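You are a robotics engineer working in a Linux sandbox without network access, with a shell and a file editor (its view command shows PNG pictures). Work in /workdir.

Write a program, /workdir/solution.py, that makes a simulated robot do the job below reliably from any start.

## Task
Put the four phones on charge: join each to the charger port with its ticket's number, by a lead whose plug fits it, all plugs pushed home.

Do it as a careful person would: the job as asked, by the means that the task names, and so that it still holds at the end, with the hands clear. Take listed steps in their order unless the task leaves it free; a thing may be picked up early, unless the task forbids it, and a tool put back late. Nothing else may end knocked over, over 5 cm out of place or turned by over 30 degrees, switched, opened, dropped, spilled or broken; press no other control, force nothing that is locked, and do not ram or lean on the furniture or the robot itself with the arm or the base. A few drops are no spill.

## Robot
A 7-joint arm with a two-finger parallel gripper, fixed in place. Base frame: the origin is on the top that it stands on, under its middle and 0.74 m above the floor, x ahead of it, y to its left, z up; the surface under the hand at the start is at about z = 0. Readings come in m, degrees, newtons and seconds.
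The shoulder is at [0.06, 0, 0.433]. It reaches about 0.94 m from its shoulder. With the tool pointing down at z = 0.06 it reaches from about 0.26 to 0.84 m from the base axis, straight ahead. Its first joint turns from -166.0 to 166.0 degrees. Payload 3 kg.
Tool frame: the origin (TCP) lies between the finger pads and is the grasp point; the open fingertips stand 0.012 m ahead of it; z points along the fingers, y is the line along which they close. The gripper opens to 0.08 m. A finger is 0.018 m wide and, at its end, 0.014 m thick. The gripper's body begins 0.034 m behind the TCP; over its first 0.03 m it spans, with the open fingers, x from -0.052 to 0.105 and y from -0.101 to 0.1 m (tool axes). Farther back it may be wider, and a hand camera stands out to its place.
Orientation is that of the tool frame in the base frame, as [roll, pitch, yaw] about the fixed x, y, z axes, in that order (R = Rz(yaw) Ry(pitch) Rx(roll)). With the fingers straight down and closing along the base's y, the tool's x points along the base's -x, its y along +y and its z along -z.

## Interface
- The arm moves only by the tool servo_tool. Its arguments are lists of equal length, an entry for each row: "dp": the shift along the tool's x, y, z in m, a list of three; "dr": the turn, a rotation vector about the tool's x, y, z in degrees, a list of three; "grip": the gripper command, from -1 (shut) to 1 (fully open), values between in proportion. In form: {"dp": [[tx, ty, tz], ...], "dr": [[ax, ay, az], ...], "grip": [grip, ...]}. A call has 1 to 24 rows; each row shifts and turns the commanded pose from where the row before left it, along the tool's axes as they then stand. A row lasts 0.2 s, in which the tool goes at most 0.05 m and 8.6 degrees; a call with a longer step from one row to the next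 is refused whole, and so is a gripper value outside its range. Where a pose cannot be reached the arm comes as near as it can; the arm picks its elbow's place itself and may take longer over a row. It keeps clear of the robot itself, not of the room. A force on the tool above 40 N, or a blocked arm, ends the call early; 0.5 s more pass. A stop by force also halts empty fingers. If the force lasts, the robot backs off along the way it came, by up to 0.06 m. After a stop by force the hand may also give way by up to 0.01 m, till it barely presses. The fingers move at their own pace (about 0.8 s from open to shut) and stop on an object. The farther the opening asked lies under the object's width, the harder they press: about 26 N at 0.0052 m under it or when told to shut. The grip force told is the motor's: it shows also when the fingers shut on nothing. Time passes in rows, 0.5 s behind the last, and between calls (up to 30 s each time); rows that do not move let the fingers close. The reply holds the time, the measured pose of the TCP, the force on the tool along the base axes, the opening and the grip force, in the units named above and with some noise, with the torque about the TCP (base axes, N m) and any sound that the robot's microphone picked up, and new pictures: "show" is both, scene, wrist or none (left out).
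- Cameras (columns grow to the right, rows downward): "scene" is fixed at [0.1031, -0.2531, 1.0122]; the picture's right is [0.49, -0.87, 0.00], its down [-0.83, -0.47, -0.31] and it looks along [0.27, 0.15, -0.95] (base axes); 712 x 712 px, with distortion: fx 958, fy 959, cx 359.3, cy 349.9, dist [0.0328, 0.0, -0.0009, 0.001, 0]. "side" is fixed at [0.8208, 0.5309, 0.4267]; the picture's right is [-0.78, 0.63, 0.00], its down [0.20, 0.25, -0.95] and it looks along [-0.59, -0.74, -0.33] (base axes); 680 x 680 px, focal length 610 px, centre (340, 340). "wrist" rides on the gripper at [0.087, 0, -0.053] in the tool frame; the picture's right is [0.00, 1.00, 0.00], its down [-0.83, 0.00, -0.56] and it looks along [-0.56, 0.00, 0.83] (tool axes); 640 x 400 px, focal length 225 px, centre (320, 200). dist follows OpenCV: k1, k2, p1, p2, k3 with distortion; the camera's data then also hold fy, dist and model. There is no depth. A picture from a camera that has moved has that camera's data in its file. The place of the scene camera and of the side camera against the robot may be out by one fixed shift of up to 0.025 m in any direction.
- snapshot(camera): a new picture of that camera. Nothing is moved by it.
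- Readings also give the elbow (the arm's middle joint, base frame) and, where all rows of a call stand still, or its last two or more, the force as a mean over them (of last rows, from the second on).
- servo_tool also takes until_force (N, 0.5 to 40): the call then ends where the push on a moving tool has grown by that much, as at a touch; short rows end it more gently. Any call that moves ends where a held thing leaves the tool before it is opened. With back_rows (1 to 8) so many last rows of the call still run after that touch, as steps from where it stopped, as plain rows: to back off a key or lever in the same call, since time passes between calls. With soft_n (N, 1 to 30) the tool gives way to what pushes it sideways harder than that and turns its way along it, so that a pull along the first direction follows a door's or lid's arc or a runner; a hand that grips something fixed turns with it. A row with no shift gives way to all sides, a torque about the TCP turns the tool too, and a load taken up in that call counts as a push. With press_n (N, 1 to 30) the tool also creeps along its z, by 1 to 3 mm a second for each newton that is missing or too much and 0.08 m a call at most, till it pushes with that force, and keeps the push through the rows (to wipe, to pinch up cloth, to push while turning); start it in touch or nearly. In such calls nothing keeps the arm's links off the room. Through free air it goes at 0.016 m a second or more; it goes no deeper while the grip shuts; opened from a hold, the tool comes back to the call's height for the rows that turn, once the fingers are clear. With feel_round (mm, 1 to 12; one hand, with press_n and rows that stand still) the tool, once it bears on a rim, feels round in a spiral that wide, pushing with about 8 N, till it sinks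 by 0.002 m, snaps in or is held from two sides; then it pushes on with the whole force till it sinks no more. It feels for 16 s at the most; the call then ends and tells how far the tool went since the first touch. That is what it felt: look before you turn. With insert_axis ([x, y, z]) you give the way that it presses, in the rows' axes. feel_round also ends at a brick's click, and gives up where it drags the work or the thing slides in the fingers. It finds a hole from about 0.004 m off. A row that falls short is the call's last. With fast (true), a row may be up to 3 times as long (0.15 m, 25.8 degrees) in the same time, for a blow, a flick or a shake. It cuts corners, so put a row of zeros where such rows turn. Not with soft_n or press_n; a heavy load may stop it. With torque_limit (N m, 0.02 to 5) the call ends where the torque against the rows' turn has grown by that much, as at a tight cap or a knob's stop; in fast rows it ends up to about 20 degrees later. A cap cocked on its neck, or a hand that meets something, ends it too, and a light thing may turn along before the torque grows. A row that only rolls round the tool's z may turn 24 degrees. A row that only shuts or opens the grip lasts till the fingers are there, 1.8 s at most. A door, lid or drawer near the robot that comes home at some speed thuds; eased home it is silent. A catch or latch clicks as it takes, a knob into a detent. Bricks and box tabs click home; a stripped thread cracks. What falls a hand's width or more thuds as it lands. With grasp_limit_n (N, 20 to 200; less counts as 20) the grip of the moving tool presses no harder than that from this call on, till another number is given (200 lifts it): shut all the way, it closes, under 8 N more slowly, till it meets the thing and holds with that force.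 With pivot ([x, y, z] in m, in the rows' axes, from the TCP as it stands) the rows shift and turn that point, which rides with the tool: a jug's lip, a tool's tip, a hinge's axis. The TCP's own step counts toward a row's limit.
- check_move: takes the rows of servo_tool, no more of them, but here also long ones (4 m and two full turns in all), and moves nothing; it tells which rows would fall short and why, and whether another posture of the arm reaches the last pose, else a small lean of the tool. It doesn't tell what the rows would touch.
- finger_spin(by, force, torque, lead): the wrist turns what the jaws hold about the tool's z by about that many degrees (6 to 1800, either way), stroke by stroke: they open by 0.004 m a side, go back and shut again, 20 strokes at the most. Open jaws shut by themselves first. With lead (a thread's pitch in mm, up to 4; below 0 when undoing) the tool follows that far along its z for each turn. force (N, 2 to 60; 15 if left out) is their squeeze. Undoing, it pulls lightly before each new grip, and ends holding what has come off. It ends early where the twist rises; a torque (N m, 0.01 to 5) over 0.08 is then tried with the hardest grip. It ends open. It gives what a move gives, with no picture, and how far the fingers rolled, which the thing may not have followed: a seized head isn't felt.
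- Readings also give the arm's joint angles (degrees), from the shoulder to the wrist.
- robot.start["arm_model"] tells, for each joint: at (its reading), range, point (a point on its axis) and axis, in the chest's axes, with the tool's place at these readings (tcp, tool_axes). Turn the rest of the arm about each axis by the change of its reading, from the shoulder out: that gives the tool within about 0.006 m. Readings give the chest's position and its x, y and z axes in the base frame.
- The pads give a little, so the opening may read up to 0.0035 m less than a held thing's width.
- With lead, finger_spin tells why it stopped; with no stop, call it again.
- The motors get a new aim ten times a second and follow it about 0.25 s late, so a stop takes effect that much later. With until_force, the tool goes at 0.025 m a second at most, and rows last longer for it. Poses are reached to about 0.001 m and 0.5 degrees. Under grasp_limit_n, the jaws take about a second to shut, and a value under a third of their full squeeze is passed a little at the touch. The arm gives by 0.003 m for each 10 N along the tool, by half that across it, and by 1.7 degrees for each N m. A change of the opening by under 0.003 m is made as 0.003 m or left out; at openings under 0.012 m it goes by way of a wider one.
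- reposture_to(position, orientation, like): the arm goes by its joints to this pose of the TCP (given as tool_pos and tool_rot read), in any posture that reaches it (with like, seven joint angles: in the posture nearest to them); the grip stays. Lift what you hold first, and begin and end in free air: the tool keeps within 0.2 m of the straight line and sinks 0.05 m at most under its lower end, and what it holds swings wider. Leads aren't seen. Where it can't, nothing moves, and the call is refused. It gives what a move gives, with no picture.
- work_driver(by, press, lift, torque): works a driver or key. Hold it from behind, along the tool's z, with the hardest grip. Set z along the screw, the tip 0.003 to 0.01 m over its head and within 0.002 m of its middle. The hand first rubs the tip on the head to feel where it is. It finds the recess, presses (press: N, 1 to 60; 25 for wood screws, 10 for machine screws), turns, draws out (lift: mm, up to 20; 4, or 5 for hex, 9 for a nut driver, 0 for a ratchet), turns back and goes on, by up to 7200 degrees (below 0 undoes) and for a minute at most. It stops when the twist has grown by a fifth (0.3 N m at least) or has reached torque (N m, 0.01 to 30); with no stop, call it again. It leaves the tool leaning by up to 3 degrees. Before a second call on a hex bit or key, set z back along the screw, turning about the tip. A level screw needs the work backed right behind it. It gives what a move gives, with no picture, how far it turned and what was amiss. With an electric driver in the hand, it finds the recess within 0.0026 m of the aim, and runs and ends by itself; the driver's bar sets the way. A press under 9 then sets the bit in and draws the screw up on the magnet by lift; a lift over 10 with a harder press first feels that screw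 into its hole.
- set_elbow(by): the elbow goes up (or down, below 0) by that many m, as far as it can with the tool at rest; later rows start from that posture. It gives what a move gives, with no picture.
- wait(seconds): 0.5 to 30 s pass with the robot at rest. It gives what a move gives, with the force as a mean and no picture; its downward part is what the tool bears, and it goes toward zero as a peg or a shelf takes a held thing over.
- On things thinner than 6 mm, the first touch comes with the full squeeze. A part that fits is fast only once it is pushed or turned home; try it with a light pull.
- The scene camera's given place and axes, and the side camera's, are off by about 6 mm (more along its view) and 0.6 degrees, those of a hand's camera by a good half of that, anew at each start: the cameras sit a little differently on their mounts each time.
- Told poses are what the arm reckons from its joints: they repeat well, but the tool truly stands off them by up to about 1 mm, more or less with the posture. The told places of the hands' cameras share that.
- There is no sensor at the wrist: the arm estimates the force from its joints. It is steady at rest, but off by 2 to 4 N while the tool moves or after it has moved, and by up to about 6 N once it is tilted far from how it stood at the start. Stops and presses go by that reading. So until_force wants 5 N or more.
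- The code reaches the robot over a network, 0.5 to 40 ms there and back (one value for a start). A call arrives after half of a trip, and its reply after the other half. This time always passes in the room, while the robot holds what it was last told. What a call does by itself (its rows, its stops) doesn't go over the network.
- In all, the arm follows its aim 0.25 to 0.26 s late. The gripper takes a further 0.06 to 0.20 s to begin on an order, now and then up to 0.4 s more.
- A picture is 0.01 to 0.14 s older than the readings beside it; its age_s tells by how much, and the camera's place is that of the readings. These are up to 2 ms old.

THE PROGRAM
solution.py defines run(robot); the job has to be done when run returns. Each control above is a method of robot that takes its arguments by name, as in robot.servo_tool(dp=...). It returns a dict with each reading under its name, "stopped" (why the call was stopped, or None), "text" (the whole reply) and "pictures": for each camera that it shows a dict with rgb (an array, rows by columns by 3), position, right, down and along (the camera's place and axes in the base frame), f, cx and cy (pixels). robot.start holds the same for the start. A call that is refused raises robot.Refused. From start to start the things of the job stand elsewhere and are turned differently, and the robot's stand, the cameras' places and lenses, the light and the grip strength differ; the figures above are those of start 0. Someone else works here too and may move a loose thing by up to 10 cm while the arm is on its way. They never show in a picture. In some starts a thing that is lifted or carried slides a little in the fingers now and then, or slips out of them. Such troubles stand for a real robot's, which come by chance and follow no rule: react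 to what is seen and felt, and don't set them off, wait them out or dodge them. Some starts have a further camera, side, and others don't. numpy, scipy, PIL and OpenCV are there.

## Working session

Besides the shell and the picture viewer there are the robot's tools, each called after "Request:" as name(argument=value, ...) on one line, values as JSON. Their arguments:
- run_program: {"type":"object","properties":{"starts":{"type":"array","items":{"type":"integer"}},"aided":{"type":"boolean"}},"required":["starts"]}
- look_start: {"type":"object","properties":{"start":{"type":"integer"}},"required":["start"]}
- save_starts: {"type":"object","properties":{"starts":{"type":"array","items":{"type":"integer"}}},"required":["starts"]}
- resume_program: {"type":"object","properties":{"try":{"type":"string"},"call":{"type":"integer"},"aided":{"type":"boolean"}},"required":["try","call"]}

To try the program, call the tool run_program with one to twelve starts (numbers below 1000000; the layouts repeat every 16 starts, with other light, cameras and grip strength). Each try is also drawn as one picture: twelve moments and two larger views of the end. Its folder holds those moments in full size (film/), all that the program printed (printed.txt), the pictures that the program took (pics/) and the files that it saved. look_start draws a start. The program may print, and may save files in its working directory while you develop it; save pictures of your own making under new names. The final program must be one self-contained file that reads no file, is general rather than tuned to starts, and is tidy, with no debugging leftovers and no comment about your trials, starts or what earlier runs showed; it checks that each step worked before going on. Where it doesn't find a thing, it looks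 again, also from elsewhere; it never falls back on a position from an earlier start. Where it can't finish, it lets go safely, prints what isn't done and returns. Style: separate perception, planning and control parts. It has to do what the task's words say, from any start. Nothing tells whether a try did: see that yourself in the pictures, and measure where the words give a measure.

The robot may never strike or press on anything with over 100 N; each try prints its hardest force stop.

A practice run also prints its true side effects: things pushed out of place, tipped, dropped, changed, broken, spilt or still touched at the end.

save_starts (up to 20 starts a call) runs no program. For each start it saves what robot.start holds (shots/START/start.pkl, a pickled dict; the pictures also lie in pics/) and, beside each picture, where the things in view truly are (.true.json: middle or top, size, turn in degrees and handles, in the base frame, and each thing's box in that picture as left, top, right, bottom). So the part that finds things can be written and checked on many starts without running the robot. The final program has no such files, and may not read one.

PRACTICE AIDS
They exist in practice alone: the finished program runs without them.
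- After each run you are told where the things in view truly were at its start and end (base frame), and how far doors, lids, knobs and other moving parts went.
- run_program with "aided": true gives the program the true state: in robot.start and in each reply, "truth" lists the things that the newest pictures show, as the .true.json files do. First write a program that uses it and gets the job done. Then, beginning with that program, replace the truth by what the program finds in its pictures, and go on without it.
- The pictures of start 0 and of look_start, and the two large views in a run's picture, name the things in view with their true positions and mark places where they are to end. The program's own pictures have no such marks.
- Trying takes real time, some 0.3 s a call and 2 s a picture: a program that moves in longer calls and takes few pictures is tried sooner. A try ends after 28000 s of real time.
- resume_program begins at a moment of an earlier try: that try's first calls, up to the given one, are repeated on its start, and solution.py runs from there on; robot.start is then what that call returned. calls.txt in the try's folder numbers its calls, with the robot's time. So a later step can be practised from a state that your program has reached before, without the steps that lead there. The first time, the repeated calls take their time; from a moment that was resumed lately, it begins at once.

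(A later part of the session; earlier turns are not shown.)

```bash
cd /workdir; cat src/h_job.py
```

```text
# ======================================================================================
# The job
# ======================================================================================

class GiveUp(Exception):
    """The job can't go on."""


TRAVEL_HEIGHT = 0.105
PECKS = 14
WIDE_RELEASE = 0.044  # A pinched cord springs up between the fingers, and catches on them unless they part widely.


class Job:
    def __init__(self, robot):
        self.robot, self.arm = robot, Arm(robot)
        self.rack = self.hue = self.ground = None
        self.phones, self.ends = [], []

    @property
    def taken(self):
        return [end.sits_in for end in self.ends if end.sits_in]

    # ---- Getting about and looking

    def route(self, goal):
        """Up, across and down to the goal."""
        here = self.arm.aim
        return [pose.shifted(Z * (TRAVEL_HEIGHT - pose.p[2])) for pose in (here, goal)
                if pose.p[2] < TRAVEL_HEIGHT - 0.005] + [goal]

    def untwist(self):
        """Brings the empty hand up over the middle of the mat, and the arm into its plain posture."""
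        here = self.arm.aim
        if here.p[2] < 0.19:
            self.arm.move(here.shifted(Z * (0.2 - here.p[2])))
        self.arm.untwist(Pose(self.rack((0.04, 0.1, 0.26)), hand_axes(heading_of(-self.rack.R[:, 1]), 10.0)))

    def travel(self, *options):
        """Brings the empty hand to the first of the poses that can be reached; tells whether there was one."""
        for again in (False, True):
            if again or (self.rack and self.arm.is_twisted and self.arm.aim.p[2] > 0.19):
                self.untwist()
            for goal in options:
                if self.arm.can_reach(*self.route(goal)) and self.arm.move(*self.route(goal), rest=1):
                    return True
            if not (self.rack and self.arm.is_twisted):
                break
        return False

    def look_from(self, at, yaw=0.0, lean=34.0):
        """A picture from a place in the rack frame, or from as near to it as the arm gets."""
        self.arm.gap = FULL_OPENING
        pose = self.rack * camera_pose(at, yaw - 90.0, lean)
        inward = unit((0.5, 0.0, 0.3) - pose.p)
        self.travel(*(pose.shifted(inward * back) for back in (0.0, 0.03, 0.06, 0.1, 0.16)))
        return self.arm.look()

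    def look_at_mat(self, x, y, height, end=None):
        view = self.look_from((x, y, height))
        mat = MatView(view, self.rack, self.hue, end and end.colour, [other.colour for other in self.ends])
        self.ground.update(mat)
        return mat

    def plugs_in(self, mat, kinds):
        """The loose plugs in a view: those that aren't seen in line with one in a socket."""
        seated = [socket.seat(self.rack)(-X * back) for socket in self.taken for back in (0.005, 0.017, 0.029, 0.04)]
        shadows = [mat.view.on_level(mat.view.project(point), 0.004) for point in seated]
        return [plug for plug in find_plugs(mat, kinds)
                if all(np.linalg.norm(plug.middle - shadow) > 0.011 for shadow in shadows)]

    # ---- Taking stock

    def find_rack(self):
        pictures = self.robot.start["pictures"]
        views = (View(pictures[name]) for name in ("wrist", "scene", "side") if name in pictures)
        for view in itertools.chain(views, self.wide_views()):
            rack = spot_rack(view)
            if rack is not None:
                self.rack = rack
                rack = spot_rack(self.look_from((0.0, -0.02, 0.26)))
            if rack is not None:
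                self.rack = rack
                return
        raise GiveUp("the charger was not found")

    def wide_views(self):
        for azimuth in (0, 35, -35, 70, -70):
            if self.travel(camera_pose(turn(Z, azimuth) @ (0.42, 0.0, 0.45), azimuth + 180.0, 34.0)):
                yield self.arm.look()
                yield View(self.robot.snapshot(camera="scene")["pictures"]["scene"])

    def read_rack(self):
        """Measures the rack and the camera's mount, and returns the phones' sockets and their ports."""
        views, sides = [self.arm.look()], {}
        for shift in (0.0, 0.025, -0.02):
            views.append(self.look_from((0.1 + shift, -0.04, 0.2 + shift), -60.0, 25.0))
            views.append(self.look_from((-0.04 - shift, -0.04, 0.2 + shift), 30.0, 25.0))
            for side in (-1, 1):
                sides[side] = self.socket_view(side * 0.157, shift)
                views.append(sides[side])
            self.rack, self.arm.mount, count, error = fit_rack(views, self.rack)
            numbers = match_tickets(views, self.rack)
            sockets = [read_socket(sides[np.sign(x)], self.rack, x) for x, _ in CRADLES]
            if count >= 14 and error < 0.2 and numbers is not None and all(sockets):
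                phones = [Socket(f"the phone with ticket {number + 1}", kind, np.array([x, 0.0, SOCKET_Z]))
                          for number, (kind, x) in zip(numbers, sockets)]
                return phones, [Socket(f"port {number + 1}", WIDE, np.array([PORT_X[number], 0.0, PORT_Z]))
                                for number in numbers]
        raise GiveUp("the tickets or the sockets could not be read")

    def socket_view(self, x, shift=0.0):
        return self.look_from((np.clip(x, -0.11, 0.14), 0.1 + shift, 0.17 + abs(shift)), 0.0, 52.0)

    def roll_for(self, socket):
        """The least roll of the hand with which it gets to a socket."""
        if any(self.can_serve(socket, body_grip(lean)) for lean in (8, 20, 32)):
            return 0.0
        away = -np.sign(self.rack.R[0, 0])
        return next((away * roll for roll in (22, 28, 32, 35) if self.can_serve(socket, tail_grip(away * roll))), away * 38)

    def can_serve(self, socket, grip):
        """Whether the hand, standing at grip in a plug's frame, can push that plug into the socket."""
        return self.arm.can_reach(*self.route((socket.seat(self.rack) * grip).shifted(-X * 0.002)))

    def find_leads(self):
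        views = [self.look_from((x, 0.1, 0.26)) for x in (0.17, -0.1)]
        self.hue, self.ground = mat_hue(views, self.rack), Ground(self.rack)
        mats, plugs, ends = [MatView(view, self.rack, self.hue) for view in views], [], None
        further = (self.look_at_mat(x, y, 0.22) for y in (0.07, 0.19) for x in (-0.17, 0.04, 0.25))
        for count, mat in enumerate(itertools.chain(mats, further)):
            self.ground.update(mat)
            plugs += self.plugs_in(mat, KINDS)
            ends = sort_into_leads(plugs, [phone.kind for phone in self.phones])
            if count and ends and all(end.seen and end.other.seen for end in ends):
                break
        if not ends:
            raise GiveUp("a fitting lead was not found for every phone")
        return ends

    def find(self, end):
        """A fresh close view of a loose plug: the view and the plug, or two Nones."""
        places = [(x, y, 0.24) for y in (0.09, 0.2) for x in (-0.15, 0.04, 0.22)]
        if end.seen:
            last = self.rack.inverse()(end.seen.middle)
            places.sort(key=lambda place: np.hypot(place[0] - last[0], place[1] - last[1]))
            places.insert(0, (last[0], last[1] + 0.01, 0.19))
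        for _ in range(9):
            if not places:
                break
            x, y, height = places.pop(0)
            mat = self.look_at_mat(x, y, height, end)
            plugs = self.plugs_in(mat, end.kinds())
            if end.other.is_lying:
                end.other.seen = self.spot(end.other, plugs) or end.other.seen
            if plug := self.spot(end, plugs):
                end.seen, found = plug, self.rack.inverse()(plug.middle)
                if height < 0.2 and np.hypot(found[0] - x, found[1] + 0.01 - y) < 0.035:
                    return mat, plug
                places.insert(0, (found[0], found[1] + 0.01, 0.19))
        return None, None

    def spot(self, end, plugs):
        """Of the plugs in a view, the one that is most likely this end, lying flat or on its edge."""
        colours = [other.colour for other in self.ends]
        plugs = [plug for plug in plugs
                 if min(colours, key=lambda colour: np.linalg.norm(colour - plug.colour)) is end.colour
                 and plug.kind.name == end.kind.name and (plug.kind is end.kind or plug.quality > 0.82)]
        return max(plugs, key=lambda plug: plug.quality + 0.1 * (plug.kind is end.kind), default=None)

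    def survey(self):
        """Looks where the loose plugs lie now, since a cord that is moved sweeps others along."""
        loose = [end for end in self.ends if not end.sits_in]
        if len(loose) > 1:
            along = [end.place(self.rack)[0] for end in loose]
            mat = self.look_at_mat((min(along) + max(along)) / 2, 0.12, 0.26)
            plugs = [plug for plug in self.plugs_in(mat, KINDS) if plug.quality > 0.7]
            for end in loose:
                end.seen = self.spot(end, plugs) or end.seen

    def follow_cord(self, end, pose):
        """Moves the camera along a cord from a plug's pose; yields each view, the cord so far and its stretch."""
        cord, station = cord_stub(pose), 6
        while station - 3 < len(cord):
            x, y, _ = self.rack.inverse()(cord[min(station, len(cord) - 1)])
            mat = self.look_at_mat(x, y, 0.19, end)
            cord = trace_cord(mat, cord[:max(station - 6, 2)], end.colour)
            yield mat, cord, (station - 6, station + 6)
            station += 12

    def review(self):
        """Looks at the plugs that should be home, and marks those that are not; tells whether all were."""
        doubted = [end for end in self.ends if end.sits_in and not end.doubted]
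        for aside, out in ((0.0, 0.02), (0.03, 0.01), (-0.03, 0.03)):
            view = None
            for end in sorted(doubted, key=lambda end: end.sits_in.place[0]):
                x = end.sits_in.place[0]
                if view is None or x > station + 0.055:
                    station = x + 0.04
                    view = self.look_from((station + aside, out, 0.2))
                mat = MatView(view, self.rack, self.hue, end.colour, [other.colour for other in self.ends])
                if is_home(mat, end.kind, end.sits_in.seat(self.rack)):
                    doubted.remove(end)
        for end in doubted:
            end.doubted = True
        return not doubted

    # ---- Taking up and laying down

    def touch_mat(self, hand):
        """Lowers the hand from above this pose till the fingertips touch; gives the height of the touch over it."""
        self.arm.move(hand.shifted(Z * 0.0065), step=0.015)
        self.arm.push(-Z * 0.013, 5.5, step=0.0007)
        return self.arm.pose.p[2] - hand.p[2]

    def take(self, end, grip, clearance):
        """Closes the fingers just over the mat; gives how far over it if they hold something, else None.

        Fingers that come to stand on a cord can still take a plug, but only to move it.
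        """
        self.arm.gap = grip.opening
        if self.arm.move(*self.route(grip.hand.shifted(Z * 0.03))):
            level = self.touch_mat(grip.hand)
            if level > 0.0024:
                grip.width = 0.0
            if level < (0.0045 if grip.held else 0.0024):
                self.arm.shift(Z * clearance)
                self.arm.set_fingers(0.0)
                if grip.span[0] < self.arm.opening < grip.span[1]:
                    end.misses.clear()
                    return self.arm.pose.p[2] - grip.hand.p[2] - level
        end.misses.append(grip.hand.p)
        self.let_go(grip.opening)
        return None

    def first_in_reach(self, grips):
        return next((grip for grip in grips if self.arm.can_reach(*self.route(grip.hand))), None)

    def let_go(self, opening, way=Z):
        """Opens the fingers a little and rises so high that a cord caught on them slides off."""
        self.arm.set_fingers(opening)
        clear = self.arm.aim.shifted(way * 0.025)
        for height, outward in ((0.21, 0.0), (0.21, 0.06), (0.12, 0.06)):
            top = clear.shifted(Z * (height - clear.p[2]) + X * outward)
            if self.arm.can_reach(clear, top):
                self.arm.move(clear, top, step=0.03)
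                return
        self.arm.move(clear)

    def holds(self, width):
        return self.arm.opening > EMPTY and abs(self.arm.opening - width) < 0.002

    def pick(self, end, grip):
        """Takes a plug off the mat; gives its pose in the tool frame, or None."""
        clearance = self.take(end, grip, TOUCH_GAP if grip.width > 0.006 else 0.0005)
        if clearance is None:
            return None
        hand = self.arm.aim
        plug = hand * grip.held
        self.ground.forget(plug([(x, 0, 0) for x in np.arange(-0.045, 0.011, 0.011)]), 0.012)
        self.arm.move(hand.shifted(Z * 0.01), hand.shifted(Z * 0.04 - plug.R[:, 0] * 0.015), step=0.012)
        if self.arm.opening < EMPTY:
            end.misses.append(grip.hand.p)
            self.let_go(grip.opening)
            return None
        return grip.held.shifted(-hand.R.T @ Z * clearance)

    def lay_down(self, end, held):
        """Lays the plug in the fingers on a clear part of the mat, pointing more toward the rack."""
        here = self.arm.aim
        heading = heading_of((here * held).R[:, 0])
        swing = np.clip(wrap(heading_of(-self.rack.R[:, 1]) - heading), -80, 80)
        facing, lean = heading_of(np.cross(Z, here.R[:, 1])), np.degrees(np.arcsin(here.R[2, 0]))
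        behind = (here * held)(-X * BODY_LENGTH / 2) - here.p
        height = max(here.p[2], 0.06)
        up = here.shifted(Z * (height - here.p[2]) + self.rack.R[:, 1] * max(0.06 - self.rack.inverse()(here.p)[1], 0))
        for spot, share in itertools.product(self.ground.free_spots(end), (1.0, 0.5, 0.0)):
            hand = hand_on_mat(spot - turn(Z, swing * share) @ behind, facing + swing * share, lean)
            over = hand.shifted(Z * (height - hand.p[2]) - turn(Z, heading + swing * share)[:, 0] * 0.015)
            if (abs(wrist_turn(hand)) < WRIST_RANGE and has_room(hand, 0.026, self.rack, self.taken)
                    and self.arm.can_reach(up, over, hand)):
                self.arm.move(up, over, step=0.025)
                self.touch_mat(hand.shifted(Z * 0.002))
                break
        else:
            self.arm.move(up)
            self.arm.push(-Z * height, 5.5, step=0.001)
        end.seen, end.wipes = Plug(end.kind, self.arm.pose * held), 0
        self.let_go(self.arm.opening + 0.01)

    def flatten(self, end, plug):
        """Wipes across a tilted plug with shut fingers till it lies flat; tells whether the hand got there.

        Its twisted cord may let it stay flat only one way round, so the two ways are tried in turn.
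        """
        across = plug.pose.R[:, 1] * (-1) ** len(end.wiped_at)
        hands = (hand_on_mat(plug.middle - across * 0.007, heading_of(plug.pose.R[:, 0]) + skew, 0.0)
                 .shifted(Z * end.kind.thickness) for skew in (0, -30, 30, 180, -60, 60))
        for hand in hands:
            path = [hand.shifted(Z * 0.02), hand, hand.shifted(across * 0.036)]
            if (abs(wrist_turn(hand)) < WRIST_RANGE and all(has_room(pose, 0.0, self.rack, self.taken) for pose in path)
                    and self.arm.can_reach(*self.route(path[0]), *path[1:])):
                break
        else:
            return False
        self.arm.gap = 0.0
        self.arm.move(*self.route(path[0]), hand.shifted(Z * 0.013))
        self.arm.push(-Z * 0.016, 5.5, step=0.001)
        for _ in range(6):
            if self.arm.pose.p[2] < hand.p[2] + 0.0009:
                break
            self.arm.shift(across * 0.006, step=0.002, press_n=5.0)
            self.arm.aim = self.arm.pose
        end.may_be_tilted, end.wipes = False, end.wipes + 1
        end.wiped_at.append(plug.middle)
        end.seen = Plug(end.kind, plug.pose.shifted((self.arm.pose.p - hand.p) * (0.5, 0.5, 0.0)))
        self.let_go(0.0)
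        return True

    def find_pinch(self, end, plug, stations):
        """The cord of a loose plug, as far as it was followed, and the best pinch on it."""
        for mat, cord, stretch in itertools.islice(self.follow_cord(end, plug.pose), stations):
            grips = cord_grips(mat, cord, stretch, self.taken, end.most_clutter())
            if grip := self.first_in_reach(end.untried(grips)[:12]):
                return cord, grip
        return None, None

    def tow(self, end, plug, stations, length=CORD_LENGTH):
        """Draws a plug that can't be taken as it lies to a better place by its cord, which is that long.

        Tells whether there was a place to pinch within so many views along the cord.
        """
        cord, grip = self.find_pinch(end, plug, stations)
        if grip is None or self.take(end, grip, 0.0005) is None:
            return grip is not None
        chain = np.vstack([plug.middle, cord[:grip.along + 1]]) * (1, 1, 0) + Z * 0.002
        self.ground.forget(cord[:grip.along + 8], 0.006)
        self.ground.forget(np.linspace(chain[1], 2 * chain[0] - chain[1], 5), 0.012)
        ahead = unit(cord[grip.along - 2] - cord[grip.along])
        askew = wrap(heading_of(-self.rack.R[:, 1]) - heading_of(ahead))
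        swing = np.clip(askew - np.clip(askew, -30, 30), -70, 70) * stiffness(chain)
        start, opening = self.arm.aim, 0.016
        raised = start.shifted(Z * 0.03 - ahead * 0.015)
        for spot, lying in self.ground.tows(end, chain, swing, length - grip.along * CORD_STEP - 0.06):
            hand = Pose(np.array([spot[0], spot[1], start.p[2] + 0.003]), turn(Z, swing) @ start.R)
            path = [raised, hand.shifted(Z * 0.025 + unit(lying - spot) * 0.02), hand]
            if (has_room(hand, WIDE_RELEASE, self.rack, self.taken) and abs(wrist_turn(hand)) < WRIST_RANGE
                    and self.arm.can_reach(*path)):
                if self.arm.move(*path[:2], hand.shifted(Z * 0.003), step=0.002, until_force=6.5):
                    end.seen = Plug(end.kind, level_pose(lying, heading_of(lying - spot)))
                else:
                    end.misses.append(grip.hand.p)
                opening = WIDE_RELEASE
                break
        self.let_go(opening)
        return True

    def tow_unseen(self, end):
        """Follows the cord of a plug that isn't in sight from its other end, and draws out what lies where it stops."""
        start = end.other.sits_in.seat(self.rack) if end.other.sits_in else getattr(self.find(end.other)[1], "pose", None)
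        if start:
            *_, (_, cord, _) = self.follow_cord(end, start)
            if len(cord) > 24:
                tail = level_pose(cord[-4], heading_of(cord[-2] - cord[-6]))
                self.tow(end, Plug(end.kind, tail * level_pose(X * TAIL_LENGTH, 0.0)), 4, len(cord) * CORD_STEP)

    def uncover(self, end, mat, plug):
        """Gets a plug into the open, by its own cord or by moving the lead that is in the way; tells if it tried."""
        if self.tow(end, plug, 1):
            return True
        if other := end_in_the_way(mat, plug, end, self.ends):
            self.park(other)
        return other is not None

    # ---- Plugging

    def carry(self, held, socket):
        """Brings the plug in the fingers to a place in front of a socket; gives two views of it, or None."""
        gate = socket.seat(self.rack).nudged([-0.05, 0, 0, 0, 0, 0]) * held.inverse()
        here, out = self.arm.aim, self.rack.R[:, 1]
        low = min(hand(HAND_POINTS)[:, 2].min() - hand.p[2] for hand in (here, gate))
        height = max(0.062, 0.055 - low)
        away = out * max(0.07 - self.rack.inverse()(here.p)[1], 0.0)
        for aside, rise in ((0.0, 0.0), (0.07, 0.0), (0.07, 0.05)):
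            up, over = (hand.shifted(Z * (height + rise - hand.p[2])) for hand in (here, gate))
            path = [up, up.shifted(away + X * aside), over.shifted(out * 0.012)]
            if self.arm.can_reach(*path, over, gate):
                views = [self.arm.look() for legs in (path, [over.shifted(-out * 0.012)])
                         if self.arm.move(*legs, step=0.025, swing=6.0, rest=1)]
                return views if len(views) == 2 else None
        return None

    def measure_held(self, end, held, socket, views):
        """The plug's pose in the fingers; None if it is rolled more than the hand can make up for at the socket."""
        if end.kind is ROUND or socket.roll:
            return held
        # What lies behind the tip can feign a roll in one of the views, but hardly in both.
        roll = min((held_roll(view, end.kind, held) for view in views), key=abs)
        if abs(roll) <= 2.5:
            return held
        for left in (0.0, 3.0):
            rolled = held * Pose(np.zeros(3), turn(X, roll - left * np.sign(roll)))
            hand = socket.seat(self.rack) * rolled.inverse()
            if has_room(hand, end.kind.width, self.rack, self.taken, 0.001) and self.arm.can_reach(hand):
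                return rolled
        return None

    def plug_in(self, end, held, socket):
        """Feels for the socket with light pecks, the first on the face beside it; tells whether the plug went home."""
        arm, seat, width, length = self.arm, socket.seat(self.rack), self.arm.opening, end.kind.tip_length
        inward, search, faces = seat.R[:, 0], SocketSearch(), []

        def tip():
            return (seat.inverse() * arm.pose * held)(X * length)

        def hand_at(depth, aside, up):
            return seat.nudged([depth - length, aside, up, 0, 0, 0]) * held.inverse()

        arm.heard("snap")
        path = [hand_at(-0.012, 0.0034, tip()[2]), hand_at(-0.012, 0.0034, 0.0), hand_at(-0.007, 0.0034, 0.0)]
        for _ in range(PECKS):
            if not arm.move(*path, step=0.012) or not self.holds(width):
                break
            if not arm.push(inward * (length + 0.018), 8.0, step=0.0015) or not self.holds(width):
                break
            touch = tip()
            if not faces or touch[0] < np.median(faces) + 0.0009:
                faces.append(touch[0])
            elif self.push_home(inward, lambda: tip()[0] - np.median(faces) - length):
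                socket.place[0] = self.rack.inverse()((arm.pose * held).p)[0]
                return True
            search.missed(touch[1:])
            clear = np.median(faces) - 0.003
            path = [arm.aim.shifted(inward * (clear - tip()[0])), hand_at(clear, *search.best())]
        arm.shift(-inward * (tip()[0] + 0.025), step=0.01)
        return False

    def push_home(self, inward, depth):
        """Pushes till the plug has snapped in and is home; depth() is below zero while it isn't."""
        snapped = False
        for force in (17.0, 20.0, 23.0):
            before = depth()
            self.arm.push(inward * (force / 2000 + 0.003 - before), force)
            just_snapped = self.arm.heard("snap")
            snapped = snapped or just_snapped
            is_stuck = depth() - before < 0.0005 and not just_snapped
            if (snapped and depth() > -0.0005) or is_stuck or self.arm.opening < EMPTY:
                break
        return snapped and depth() > -0.0012

    def deliver(self, end, held, socket):
        """Carries the plug in the fingers to a socket and plugs it in, or else lays it down again.

        A plug that is lost at the socket may have stayed in it.
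        """
        width = self.arm.opening
        views = self.carry(held, socket)
        measured = views and self.holds(width) and self.measure_held(end, held, socket, views)
        if measured and self.plug_in(end, measured, socket):
            end.sits_in = socket
            self.let_go(max(width, 0.009) + 0.005, unit(-self.arm.aim.R[:, 2] + self.rack.R[:, 1] * 0.05))
        elif self.arm.opening > EMPTY:
            end.may_be_tilted = end.kind is not ROUND
            self.lay_down(end, held)
        else:
            end.seen = Plug(end.kind, self.arm.pose * held)
            end.sits_in, end.doubted = (socket, True) if measured else (None, False)
            self.let_go(0.02)

    def draw_out(self, end):
        """Takes a plug out of a socket by its strain relief, with the hand rolled as its own socket needs it.

        Gives the plug's pose in the tool frame, or None. A doubted plug that isn't felt there is loose,
        and one that stands out so far that the fingers meet its body is laid down.
        """
        seat = end.sits_in.seat(self.rack)
        hand = seat * tail_grip(end.socket.roll)
        self.arm.gap = 0.028 if end.doubted else 0.02
        if not self.travel(hand.shifted(-hand.R[:, 2] * 0.025)):
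            return None
        if self.arm.move(hand, step=0.005, until_force=9.0):
            self.arm.set_fingers(0.0)
        held = self.arm.pose.inverse() * seat if not self.arm.gap and self.arm.opening > 0.003 else None
        if held:
            self.arm.move(hand.shifted(-seat.R[:, 0] * 0.03), step=0.004)
            self.arm.heard("pop")
        else:
            self.let_go(0.02, -hand.R[:, 2])
        if held or end.doubted:
            end.seen, end.sits_in = Plug(end.kind, seat.shifted(-seat.R[:, 0] * 0.05)), None
        end.doubted = end.sits_in is not None
        if held and self.arm.opening > 0.0065:
            return self.lay_down(end, held)
        return held

    def bring_on(self, end, socket):
        """Takes a loose plug to a socket if it can be gripped well enough, and else moves it to where it can."""
        mat, plug = self.find(end)
        if plug is None:
            return self.tow_unseen(end)
        if (upper := end_on_top(mat, plug, end, self.ends)) and not upper.lies_on_top:
            upper.lies_on_top = True
            return
        if (end.may_be_tilted or plug.kind is not end.kind) and end.wipes < 2 and self.flatten(end, plug):
            return
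        grips = end.untried(plug_grips(mat, plug, self.taken, end.most_clutter()))
        grip = self.first_in_reach(grip for grip in grips[:20]
                                   if not grip.width or self.can_serve(socket, grip.held.inverse()))
        if (grip is None or len(end.misses) % 2) and self.uncover(end, mat, plug):
            return
        if grip is None:
            self.tow(end, plug, 4)
        elif held := self.pick(end, grip):
            if grip.width and plug.kind is end.kind and self.holds(grip.width - 0.0006):
                self.deliver(end, held, socket)
            else:
                end.may_be_tilted = bool(grip.width) and end.kind is not ROUND
                self.lay_down(end, held)

    def park(self, end):
        """Moves a loose plug out of the way of the cords to come."""
        end.parkings += 1
        mat, plug = self.find(end)
        if plug:
            grip = self.first_in_reach(plug_grips(mat, plug, self.taken, end.most_clutter())[:20])
            if grip is None:
                self.uncover(end, mat, plug)
            elif held := self.pick(end, grip):
                self.lay_down(end, held)

    def advance(self, end):
        """Does the next thing that brings a plug nearer to its socket."""
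        blocker = next((other for other in self.ends if other is not end and other.sits_in in end.needs()), None)
        covered = next((other for other, threat in end.threats(self.ends, self.rack).items()
                        if threat > 0.4 and other.parkings < 2), None)
        if blocker:
            if held := self.draw_out(blocker):
                self.lay_down(blocker, held)
        elif end.sits_in:
            if held := self.draw_out(end):
                self.deliver(end, held, end.socket)
        elif covered:
            self.park(covered)
        else:
            self.bring_on(end, end.socket.helper or end.socket)

    def do(self):
        self.find_rack()
        self.phones, ports = self.read_rack()
        leads = self.find_leads()
        for phone in self.phones:
            phone.roll = self.roll_for(phone)
        for phone in self.phones:
            if phone.roll:
                plan_help(phone, self.phones, self.rack)
        self.ends = self.ground.ends = share_out(leads, self.phones, ports, self.rack)
        self.work()

    def work(self):
        """Goes on till all plugs are seen to be home, or the others have had all their turns."""
        while True:
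            end = next_end(self.ends, self.rack)
            if end is None and self.review():
                return
            if end:
                end.turns += 1
                self.advance(end)
            if end and end.done:
                self.survey()
            if self.arm.heard("pop"):
                self.review()

    def stand_clear(self):
        self.arm.set_fingers(max(self.arm.gap, 0.022))
        self.arm.shift(Z * max(0.2 - self.arm.aim.p[2], 0.01))


def run(robot):
    job = Job(robot)
    try:
        job.do()
    except (GiveUp, robot.Refused) as reason:
        print(f"Stopped: {reason}.")
    job.stand_clear()
    undone = [end.socket.name for end in job.ends if not end.done]
    if undone or not job.ends:
        print("Not done: no plug is home in " + (", ".join(undone) or "any socket") + ".")
    else:
        print("All four phones are joined to their ports.")
```

```bash
cd /workdir; cat src/e_plan.py
```

```text
# ======================================================================================
# Planning: which plug goes where, and in which order
# ======================================================================================

TURNS = 20
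NEAR_CORD = 0.032


@dataclass(eq=False)
class Socket:
    """A charger port or a phone's socket.

    roll is what the hand needs to get there past the robot's plate. A plug can be gripped that way
    only while a helper socket holds it. in_the_way lists the sockets whose plugs the rolled hand would hit.
    """
    name: str
    kind: Kind
    place: np.ndarray
    roll: float = 0.0
    helper: "Socket" = None
    in_the_way: tuple = ()

    def seat(self, rack):
        """The pose of a plug that is home in it."""
        return rack * level_pose(self.place, -90.0)

    @property
    def box(self):
        """The room that a plug in it takes, in the rack frame."""
        return self.place - (0.008, 0.0, 0.012), self.place + (0.008, 0.045, 0.005)


@dataclass(eq=False)
class End:
    """One plug of a lead: where it was last seen, where it belongs and where it sits."""
    colour: np.ndarray
    kind: Kind
    seen: Plug = None
    other: "End" = None
    socket: Socket = None
    sits_in: Socket = None
    doubted: bool = False
    turns: int = 0
    parkings: int = 0
    lies_on_top: bool = False
    may_be_tilted: bool = False
    wipes: int = 0
    wiped_at: list = field(default_factory=list)
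    misses: list = field(default_factory=list)

    @property
    def done(self):
        return self.sits_in is self.socket and not self.doubted

    @property
    def is_lying(self):
        """Whether it is loose, at a known place."""
        return bool(self.seen) and not self.sits_in

    def kinds(self):
        """What a loose plug of this lead may look like."""
        kinds = [self.kind] + [self.other.kind] * (self.other.sits_in is None)
        return kinds + [self.kind.on_edge()] * (self.kind is not ROUND)

    def needs(self):
        """The sockets besides its own that no other plug may sit in till this one is home."""
        return [socket for socket in (*self.socket.in_the_way, self.sits_in or self.socket.helper)
                if socket not in (None, self.socket)]

    def most_clutter(self):
        """How much may lie in the fingers' way, in square centimetres: more, the longer it takes."""
        return 0.2 * 1.16 ** self.turns

    def untried(self, grips):
        return [grip for grip in grips if all(np.linalg.norm(grip.hand.p - miss) > 0.007 for miss in self.misses)]

    def pose(self, rack):
        """Where it is, as far as that is known."""
        return self.seen.pose if self.is_lying else (self.sits_in or self.socket).seat(rack)

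    def place(self, rack):
        """The middle of its body, in the rack frame."""
        return rack.inverse()(self.pose(rack)(-X * BODY_LENGTH / 2))

    def coming_cord(self, rack, both=False):
        """The curve of as much of the cord as will lie anew once this plug, or both, are home."""
        if both or self.other.sits_in:
            return bow(self.socket.seat(rack), self.other.socket.seat(rack), 0.2, 1.0)
        return bow(self.socket.seat(rack), self.other.pose(rack), 0.0, 0.5)[:40]

    def threats(self, ends, rack):
        """For each other loose plug, from 0 to 1, how surely the coming cord will cover it."""
        cord, threats = self.coming_cord(rack), {}
        for end in ends:
            if end.is_lying and end is not self:
                gap = distance_to(cord[:20] if end is self.other else cord, end.seen.pose([-X * 0.008, -X * 0.025]))
                threats[end] = max(1 - gap.min() / NEAR_CORD, 0.0)
        return threats


def bow(first, last, sag, firmness):
    """The curve of a cord between two plugs.

    It leaves them along their axes, turned toward each other by sag; firmness is how well the last holds it.
    """
    start, stop = first(-X * TAIL_LENGTH), last(-X * TAIL_LENGTH)
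    share, reach = np.linspace(0, 1, 61)[:, None], np.linspace(0, 0.4, 81)[:, None, None]
    bows = ((1 - share) ** 3 * start + share ** 3 * stop
            + 3 * share * (1 - share) ** 2 * (start - reach * first.R[:, 0] + sag * (stop - start))
            + 3 * share ** 2 * (1 - share) * (stop - firmness * reach * last.R[:, 0] - sag * (stop - start)))
    lengths = np.linalg.norm(np.diff(bows, axis=1), axis=2).sum(1)
    return bows[np.argmin(np.abs(lengths - CORD_LENGTH))]


def distance_to(curve, points):
    """How far points are from a curve, seen from above."""
    return np.linalg.norm((points[:, None] - curve)[..., :2], axis=2).min(1)


def sort_into_leads(plugs, kinds):
    """The phone ends of the leads, one for each of the kinds, from sightings; None if a lead is missing."""
    plugs, groups = distinct(plugs), []
    for plug in (plug for plug in plugs if plug.quality > 0.78):
        group = min(groups, key=lambda group: np.linalg.norm(group[0].colour - plug.colour), default=None)
        if group is None or np.linalg.norm(group[0].colour - plug.colour) > SAME_COLOUR:
            groups.append([plug])
        elif len(group) == 1 and (group[0].kind is WIDE) != (plug.kind is WIDE):
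            group.append(plug)
    groups = sorted(groups, key=lambda group: -sum(plug.quality for plug in group))[:len(kinds)]
    if len(groups) < len(kinds):
        return None
    ends = []
    clash = [[any(plug.kind not in (WIDE, kind) for plug in group) for kind in kinds] for group in groups]
    for row, column in zip(*linear_sum_assignment(clash)):
        if clash[row][column]:
            return None
        colour = np.mean([plug.colour for plug in groups[row]], 0)
        alike = groups[row] + [plug for plug in plugs if np.linalg.norm(plug.colour - colour) < 0.6 * SAME_COLOUR]
        small, wide = (End(colour, kind, next((plug for plug in alike if plug.kind is kind), None))
                       for kind in (kinds[column], WIDE))
        small.other, wide.other = wide, small
        ends.append(small)
    return ends


def plan_help(phone, phones, rack):
    """Picks the helper for a phone that needs a rolled hand: a socket of the same kind, in easy reach."""
    phone.helper = next((other for other in phones if other.kind is phone.kind and not other.roll), None)
    palm = rack.inverse()((phone.seat(rack) * tail_grip(phone.roll))(HAND_POINTS))
    phone.in_the_way = tuple(other for other in phones if other is not phone and gap_to(palm, other.box) < 0.005)


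def share_out(ends, phones, ports, rack):
    """Gives each lead a phone that it fits and that phone's port, and returns all plugs in working order."""
    def along(end):
        return rack.inverse()((end.seen or end.other.seen).middle)[0]

    def cost(end, phone, port):
        crossed = (along(end) - along(end.other)) * (phone.place[0] - port.place[0]) < 0
        return 100 * (end.kind is not phone.kind) + 0.1 * crossed + (along(end) - phone.place[0]) ** 2

    costs = [[cost(end, phone, port) for phone, port in zip(phones, ports)] for end in ends]
    for row, column in zip(*linear_sum_assignment(costs)):
        ends[row].socket, ends[row].other.socket = phones[column], ports[column]
    ends = sorted(ends, key=lambda end: (bool(end.socket.roll), abs(along(end.other) - end.other.socket.place[0])))
    return [each for end in ends for each in (end.other, end)]


def next_end(ends, rack):
    """The plug to work on, of those that are not home and not in another's way.

    A wide plug goes before its other end, as it is the harder one to take once its cord is twisted; a
    round one always waits for it, since it would lock a twist in. Stubborn ones wait. Of the rest it
    is the first whose cord will cover the least, and rather the upper of two that cross.
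    """
    def rank(end):
        covers = sum(threat * (6 if other.kind is WIDE else 3) for other, threat in end.threats(ends, rack).items())
        is_second = end.kind is not WIDE and end.other in todo
        return (end.sits_in is None, is_second and end.kind is ROUND, end.turns // 8, is_second,
                round(covers) - 2 * end.lies_on_top)

    todo = [end for end in ends if not end.done and end.turns < TURNS + 3 * bool(end.sits_in)]
    needed = [socket for end in ends if end in todo or (end.sits_in and not end.done) for socket in end.needs()]
    return min((end for end in todo if end.socket not in needed), default=None, key=rank)


class SocketSearch:
    """How likely a socket is at each offset (aside, up) from where the tip expects it."""

    def __init__(self):
        self.offsets = plane_grid(np.zeros(2), X[:2], Y[:2], (0.004, 0.005), 0.0002)
        self.chance = sum(share * np.exp(-0.5 * np.sum((self.offsets / spread) ** 2, -1)) / np.prod(spread)
                          for share, spread in ((0.8, (0.0006, 0.0008)), (0.2, (0.0012, 0.002))))

    def best(self):
        catch = ndimage.gaussian_filter(self.chance, 3)
        return self.offsets[np.unravel_index(catch.argmax(), catch.shape)]

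    def missed(self, offset):
        self.chance *= 1 - 0.85 * expit((0.0008 - np.linalg.norm(self.offsets - offset, axis=-1)) / 0.00015)


# ======================================================================================
# Planning: room for the hand, grips, and places on the mat
# ======================================================================================

def box_points(low, high, spacing=0.017):
    axes = [np.linspace(a, b, max(2, int(np.ceil((b - a) / spacing)) + 1)) for a, b in zip(low, high)]
    return np.array(list(itertools.product(*axes)))


HAND_POINTS = np.vstack([box_points((-0.018, -0.101, -0.09), (0.018, 0.101, -0.034)),
                         box_points((-0.052, -0.02, -0.07), (-0.02, 0.02, -0.034)),
                         box_points((0.07, -0.016, -0.07), (0.105, 0.016, -0.038))])
ROBOT_PLATE = ((-0.3, -0.13, 0.06), (0.14, 0.21, 0.1))
TOUCH_GAP = 0.001
EMPTY = 0.0011


def gap_to(points, box):
    return np.linalg.norm(np.maximum(np.maximum(box[0] - points, points - box[1]), 0), axis=1).min()


def has_room(hand, opening, rack, taken, margin=0.003):
    """Whether the hand stands clear of the robot's plate, the mat, the rack and the plugs in it."""
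    body = hand(HAND_POINTS)
    finger = np.vstack([FINGER, box_points((-0.009, 0, -0.009), (0.009, 0.014, 0.012), 0.007)]) + Y * opening / 2
    points = rack.inverse()(np.vstack([body, hand(finger), hand(finger * (1, -1, 1))]))
    return (gap_to(body, ROBOT_PLATE) > 0.007 and body[:, 2].min() > 0.011
            and all(gap_to(points, box) > margin for box in (*RACK_BOXES, *(socket.box for socket in taken))))


def hand_on_mat(point, heading, lean):
    """The hand with its fingertips just on the mat, on both sides of a point at the height of a plug's axis."""
    axes, tilt = hand_axes(heading, lean), np.radians(lean)
    drop = 0.012 * np.cos(tilt) + 0.009 * abs(np.sin(tilt))
    return Pose(np.array([point[0], point[1], 0.004]) - axes[:, 2] * (drop - 0.004) / np.cos(tilt), axes)


@dataclass
class Grip:
    """A way to take hold of something on the mat.

    span is the least and most that the fingers read when they have got it. held is a plug's pose in
    the tool frame, and width what they read when they hold it well enough to plug it in (0 for a grip
    that can only move it). along counts the points of a cord.
    """
    hand: Pose
    opening: float
    span: tuple
    cost: float
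    held: Pose = None
    width: float = 0.0
    along: int = 0


def clutter(mat, hand, opening, own, width, reach):
    """The area, in square centimetres, of other cords and plugs that the fingers would land on or enclose.

    What is to be gripped runs along the x of own, is that wide, and counts for reach to either side
    of the fingers' middle. Cords may hang above the mat.
    """
    view, areas = mat.view, []
    for height in (0.003, 0.018):
        middle = hand.p + hand.R[:, 2] * (height - hand.p[2]) / hand.R[2, 2]
        points = plane_grid(middle, np.cross(Z, hand.R[:, 1]), hand.R[:, 1], (reach, opening / 2 + 0.015), 0.001)
        is_own = np.abs(own.inverse()(view.on_level(view.project(points), 0.003))[..., 1]) < width / 2 + 0.002
        blocked = (view.sample(points, mat.cover) > 0.6) & (~is_own | (view.sample(points, mat.foreign) > 0.5))
        areas.append(np.where(view.shows(points), blocked, 0.1).sum() / 100)
    return max(areas)


def plug_grips(mat, plug, taken, most_clutter):
    """Grips on a lying plug, the best first: on its body or strain relief to plug it in, elsewhere to move it."""
    rack, kind, grips = mat.rack, plug.kind, []
    leans_on_rack = gap_to(rack.inverse()(plug.pose([X * kind.tip_length])), RACK_BOXES[0]) < 0.003
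    places = ((-0.0143, 0.006, kind.width, 0.0), (-0.0325, 0.003, 0.0052, 2.5), (-0.004, 0.006, 0.0, 6.0),
              (-0.023, 0.003, 0.0, 6.0), (0.008, EMPTY, 0.0, 6.5))
    # Leaning fingers have a raised corner: it passes over the strain relief, and askew it rides up on the body.
    stances = [(skew, lean) for lean, most in ((8, 42), (20, 14), (32, 0)) for skew in range(-most, most + 1, 14)]
    for (ahead, least, width, cost), (skew, lean), flip in itertools.product(places, stances, (0, 180)):
        if ahead < -0.03 and lean > 8:
            continue
        heading, ahead = heading_of(plug.pose.R[:, 0]) + skew, ahead + (lean - 8) * (-0.00009 if flip else 0.00009)
        lying = level_pose(plug.pose(X * ahead), heading) * level_pose(-X * ahead, 0.0)
        hand = hand_on_mat(plug.pose(X * ahead), heading + flip, lean)
        breadth = 0.006 if ahead < -0.03 else kind.width
        opening = breadth + 0.007 + BODY_LENGTH * abs(np.sin(np.radians(skew)))
        if flip or leans_on_rack or abs(skew) > (28 if width == kind.width else 14):
            width, cost = 0.0, max(cost, 6.0) + flip / 120
        area = clutter(mat, hand, opening, plug.pose, breadth, 0.011)
        if area < most_clutter and abs(wrist_turn(hand)) < WRIST_RANGE and has_room(hand, opening, rack, taken):
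            cost += lean / 20 + abs(skew) / 14 + 8 * area
            span = least, max(kind.width, kind.thickness) + 0.004
            grips.append(Grip(hand, opening, span, cost, hand.inverse() * lying, width))
    return sorted(grips, key=lambda grip: grip.cost)


def cord_grips(mat, cord, stretch, taken, most_clutter):
    """Pinches of a stretch of a traced cord; the best, near its first point, first."""
    rack, grips = mat.rack, []
    for along in range(max(stretch[0], 2), min(stretch[1], len(cord) - 2), 2):
        run = level_pose(cord[along], heading_of(cord[along - 2] - cord[along + 2]))
        for skew, flip, lean in itertools.product((0, -22, 22, -42, 42), (0, 180), (6, 25, -12)):
            hand = hand_on_mat(run.p, heading_of(run.R[:, 0]) + skew + flip, lean)
            opening = 0.014 + 0.02 * abs(np.tan(np.radians(skew)))
            area = clutter(mat, hand, opening, run, 0.0055, 0.016)
            if area < most_clutter and abs(wrist_turn(hand)) < WRIST_RANGE and has_room(hand, opening, rack, taken):
                cost = along / 10 + abs(skew) / 22 + abs(lean - 6) / 20 + flip / 180 + 8 * area
                grips.append(Grip(hand, opening, (EMPTY, 0.0075), cost, along=along))
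    return sorted(grips, key=lambda grip: grip.cost)


def end_on_top(mat, plug, end, ends):
    """A loose end of another lead that lies across this plug's cord, and would be dragged along; or None."""
    cord = trace_cord(mat, cord_stub(plug.pose)[:2], end.colour)[:26]
    points = np.linspace(cord[:-1], cord[1:], 6).reshape(-1, 3)
    colours = colour_of(mat.view.sample(points, mat.tint))
    for other in ends:
        if other.is_lying and other not in (end, end.other):
            x, y, _ = other.seen.pose.inverse()(points).T
            likeness = np.linalg.norm(colours - end.colour, axis=1) - np.linalg.norm(colours - other.colour, axis=1)
            if np.sum((-0.14 < x) & (x < 0) & (np.abs(y) < 0.004 - 0.08 * x) & (likeness > 0.5)) > 1:
                return other
    return None


def end_in_the_way(mat, plug, end, ends):
    """The nearest loose end, still to be parked, of the lead that lies in the way of a grip on the plug; or None."""
    def way_to(other):
        return np.linalg.norm(other.pose(mat.rack)(-X * BODY_LENGTH) - plug.middle)

    movable = [other for other in ends if other.is_lying and other.parkings < 2]
    if end.other in movable and way_to(end.other) < 0.035:
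        return end.other
    colours = [other.colour for other in ends
               if other.colour is not end.colour and way_to(other) + way_to(other.other) < CORD_LENGTH + 0.03]
    around = plug.pose(plane_grid(-X * 0.014, X, Y, (0.02, 0.025), 0.0005))
    is_foreign = (mat.view.sample(around, mat.foreign) > 0.5) & (mat.view.sample(around, mat.cover) > 0.6)
    cores = colour_of(mat.view.sample(around, mat.tint))[ndimage.binary_erosion(is_foreign, iterations=3)]
    if len(cores) < 20 or not colours:
        return None
    colour = min(colours, key=lambda colour: np.median(np.linalg.norm(cores - colour, axis=1)))
    return min((other for other in movable if other.colour is colour), default=None, key=way_to)


def body_grip(lean):
    """The hand's pose, in a plug's frame, for holding it by its body, a little nearer the tip than need be."""
    return hand_on_mat(-X * 0.01, 0.0, lean).shifted(-Z * 0.004)


def tail_grip(roll):
    """The rolled hand's pose, in a plug's frame, for holding it by its round strain relief."""
    axes = hand_axes(0.0, 10.0, roll)
    return Pose(-X * (TAIL_LENGTH - 0.0015) - axes[:, 2] * 0.0065, axes)


class Ground:
    """What lies where on the mat in front of the rack, as last seen; what wasn't seen counts as covered."""

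    STEP = 0.002

    def __init__(self, rack):
        self.rack, self.ends = rack, []
        self.grid = plane_grid(np.array([0.02, 0.16, 0.002]), X, Y, (0.4, 0.16), self.STEP)
        self.covered = np.ones(self.grid.shape[:2], bool)

    def update(self, mat):
        points = self.rack(self.grid)
        seen = mat.view.shows(points)
        self.covered[seen] = mat.view.sample(points, cv2.blur(mat.cover, (3, 3)))[seen] > 0.6

    def forget(self, points, radius):
        """Counts the mat around these points as clear, since what lies there is about to move."""
        for point in self.rack.inverse()(points):
            self.covered &= np.linalg.norm((self.grid - point)[..., :2], axis=-1) > radius

    def crowding(self, points):
        """0 where the fingers would come down clear of everything, rising to 1 on top of something."""
        clearance = ndimage.distance_transform_edt(~self.covered) * self.STEP
        cells = (self.rack.inverse()(points) - self.grid[0, 0]) / self.STEP
        return np.clip(1 - ndimage.map_coordinates(clearance, cells.T[1::-1], order=1) / 0.038, 0, 1)

    def awkwardness(self, points):
        """How far places are outside the part of the mat where the hand can take a plug from any side."""
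        x, y, _ = self.rack.inverse()(points).T
        return np.max([0 * x, 0.06 - y, y - 0.24, x - 0.3, 0.285 - points[:, 0]], 0)

    def wrong_side(self, points, end):
        """How far places are on that side of a lead's other end where its cord would twist or loop."""
        side = np.sign(end.socket.place[0] - end.other.socket.place[0])
        border = max(side * end.other.place(self.rack)[0], side * end.other.socket.place[0])
        return np.maximum(border + 0.04 - side * self.rack.inverse()(points)[:, 0], 0)

    def badness(self, points, end):
        """How poor places are for a loose plug, now and when the other leads are home."""
        x, y, _ = self.rack.inverse()(points).T
        astray = np.hypot(x - end.socket.place[0], y - 0.09)
        crowding = self.crowding(points)
        for rival in self.ends:
            if not rival.done and rival is not end:
                own = rival is end.other
                cord = rival.coming_cord(self.rack, rival.kind is not WIDE and not own)[:20 if own else None]
                crowding = np.maximum(crowding, 1 - distance_to(cord, points) / 0.045)
        return 4 * crowding + 60 * self.awkwardness(points) + 25 * self.wrong_side(points, end) + 4 * astray

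    def spots(self, end, slack):
        """Places on the mat, within slack of the lead's other end if that is fast."""
        spots = self.rack(self.grid[::4, ::4].reshape(-1, 3))
        within = np.linalg.norm(spots - self.rack(end.other.place(self.rack)), axis=1) < slack
        return spots[(within | (end.other.sits_in is None)) & (self.awkwardness(spots) < 0.04)]

    def covering(self, spot, end):
        """How closely the cord of a plug that is laid at spot would pass the loose plugs of other leads."""
        cord = bow(end.other.pose(self.rack), level_pose(spot, heading_of(-self.rack.R[:, 1])), 0.0, 0.5)
        loose = [other.seen.middle for other in self.ends if other.is_lying and other not in (end, end.other)]
        return np.max(1 - distance_to(cord, np.reshape(loose, (-1, 3))) / 0.07, initial=0.0)

    def free_spots(self, end):
        """Places near a plug at which to lay it, the best first; not where it wouldn't lie flat before."""
        spots = self.spots(end, CORD_LENGTH - 0.11)
        ways = np.linalg.norm(spots - end.seen.middle, axis=1)
        cost = self.badness(spots, end) + 5 * ways + 40 * np.maximum(ways - 0.13, 0)
        for place in end.wiped_at:
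            cost += 1.5 * np.maximum(1 - np.linalg.norm(spots - place, axis=1) / 0.09, 0)
        return spots[sorted(np.argsort(cost)[:300], key=lambda k: cost[k] + 2 * self.covering(spots[k], end))[:60:6]]

    def tows(self, end, chain, swing, slack):
        """Places to bring the chain's last point to, each with where its first will lie; the best first.

        A short chain keeps its shape and turns by swing; a long one trails.
        """
        spots = self.spots(end, slack)
        ways = np.linalg.norm(spots - chain[-1], axis=1)
        spots, ways = (each[(ways > 0.025) & (ways < 0.16)] for each in (spots, ways))
        stiff = stiffness(chain)
        lying = stiff * (spots + turn(Z, swing) @ (chain[0] - chain[-1])) + (1 - stiff) * trail(chain, spots)
        cost = self.badness(lying, end) + 2 * self.crowding(spots) + 15 * self.wrong_side(spots, end) + 12 * ways
        return [(spots[k], lying[k]) for k in np.argsort(cost)[:200:5]]


def stiffness(chain):
    """1 for a piece of cord so short that it keeps its shape, falling to 0 for one so long that it trails."""
    return np.clip((24 - len(chain)) / 12, 0, 1)


def trail(chain, goals):
    """Where a chain's first point ends when its last is drawn straight to each of the goals."""
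    chains, links = np.repeat(chain[None], len(goals), 0), np.linalg.norm(np.diff(chain, axis=0), axis=1)
    for share in np.linspace(0, 1, 30):
        chains[:, -1] = chain[-1] + (goals - chain[-1]) * share
        for k in range(len(chain) - 2, -1, -1):
            link = chains[:, k] - chains[:, k + 1]
            length = np.linalg.norm(link, axis=1, keepdims=True) + 1e-9
            chains[:, k] = chains[:, k + 1] + link * np.minimum(links[k] / length, 1)
    return chains[:, 0]
```

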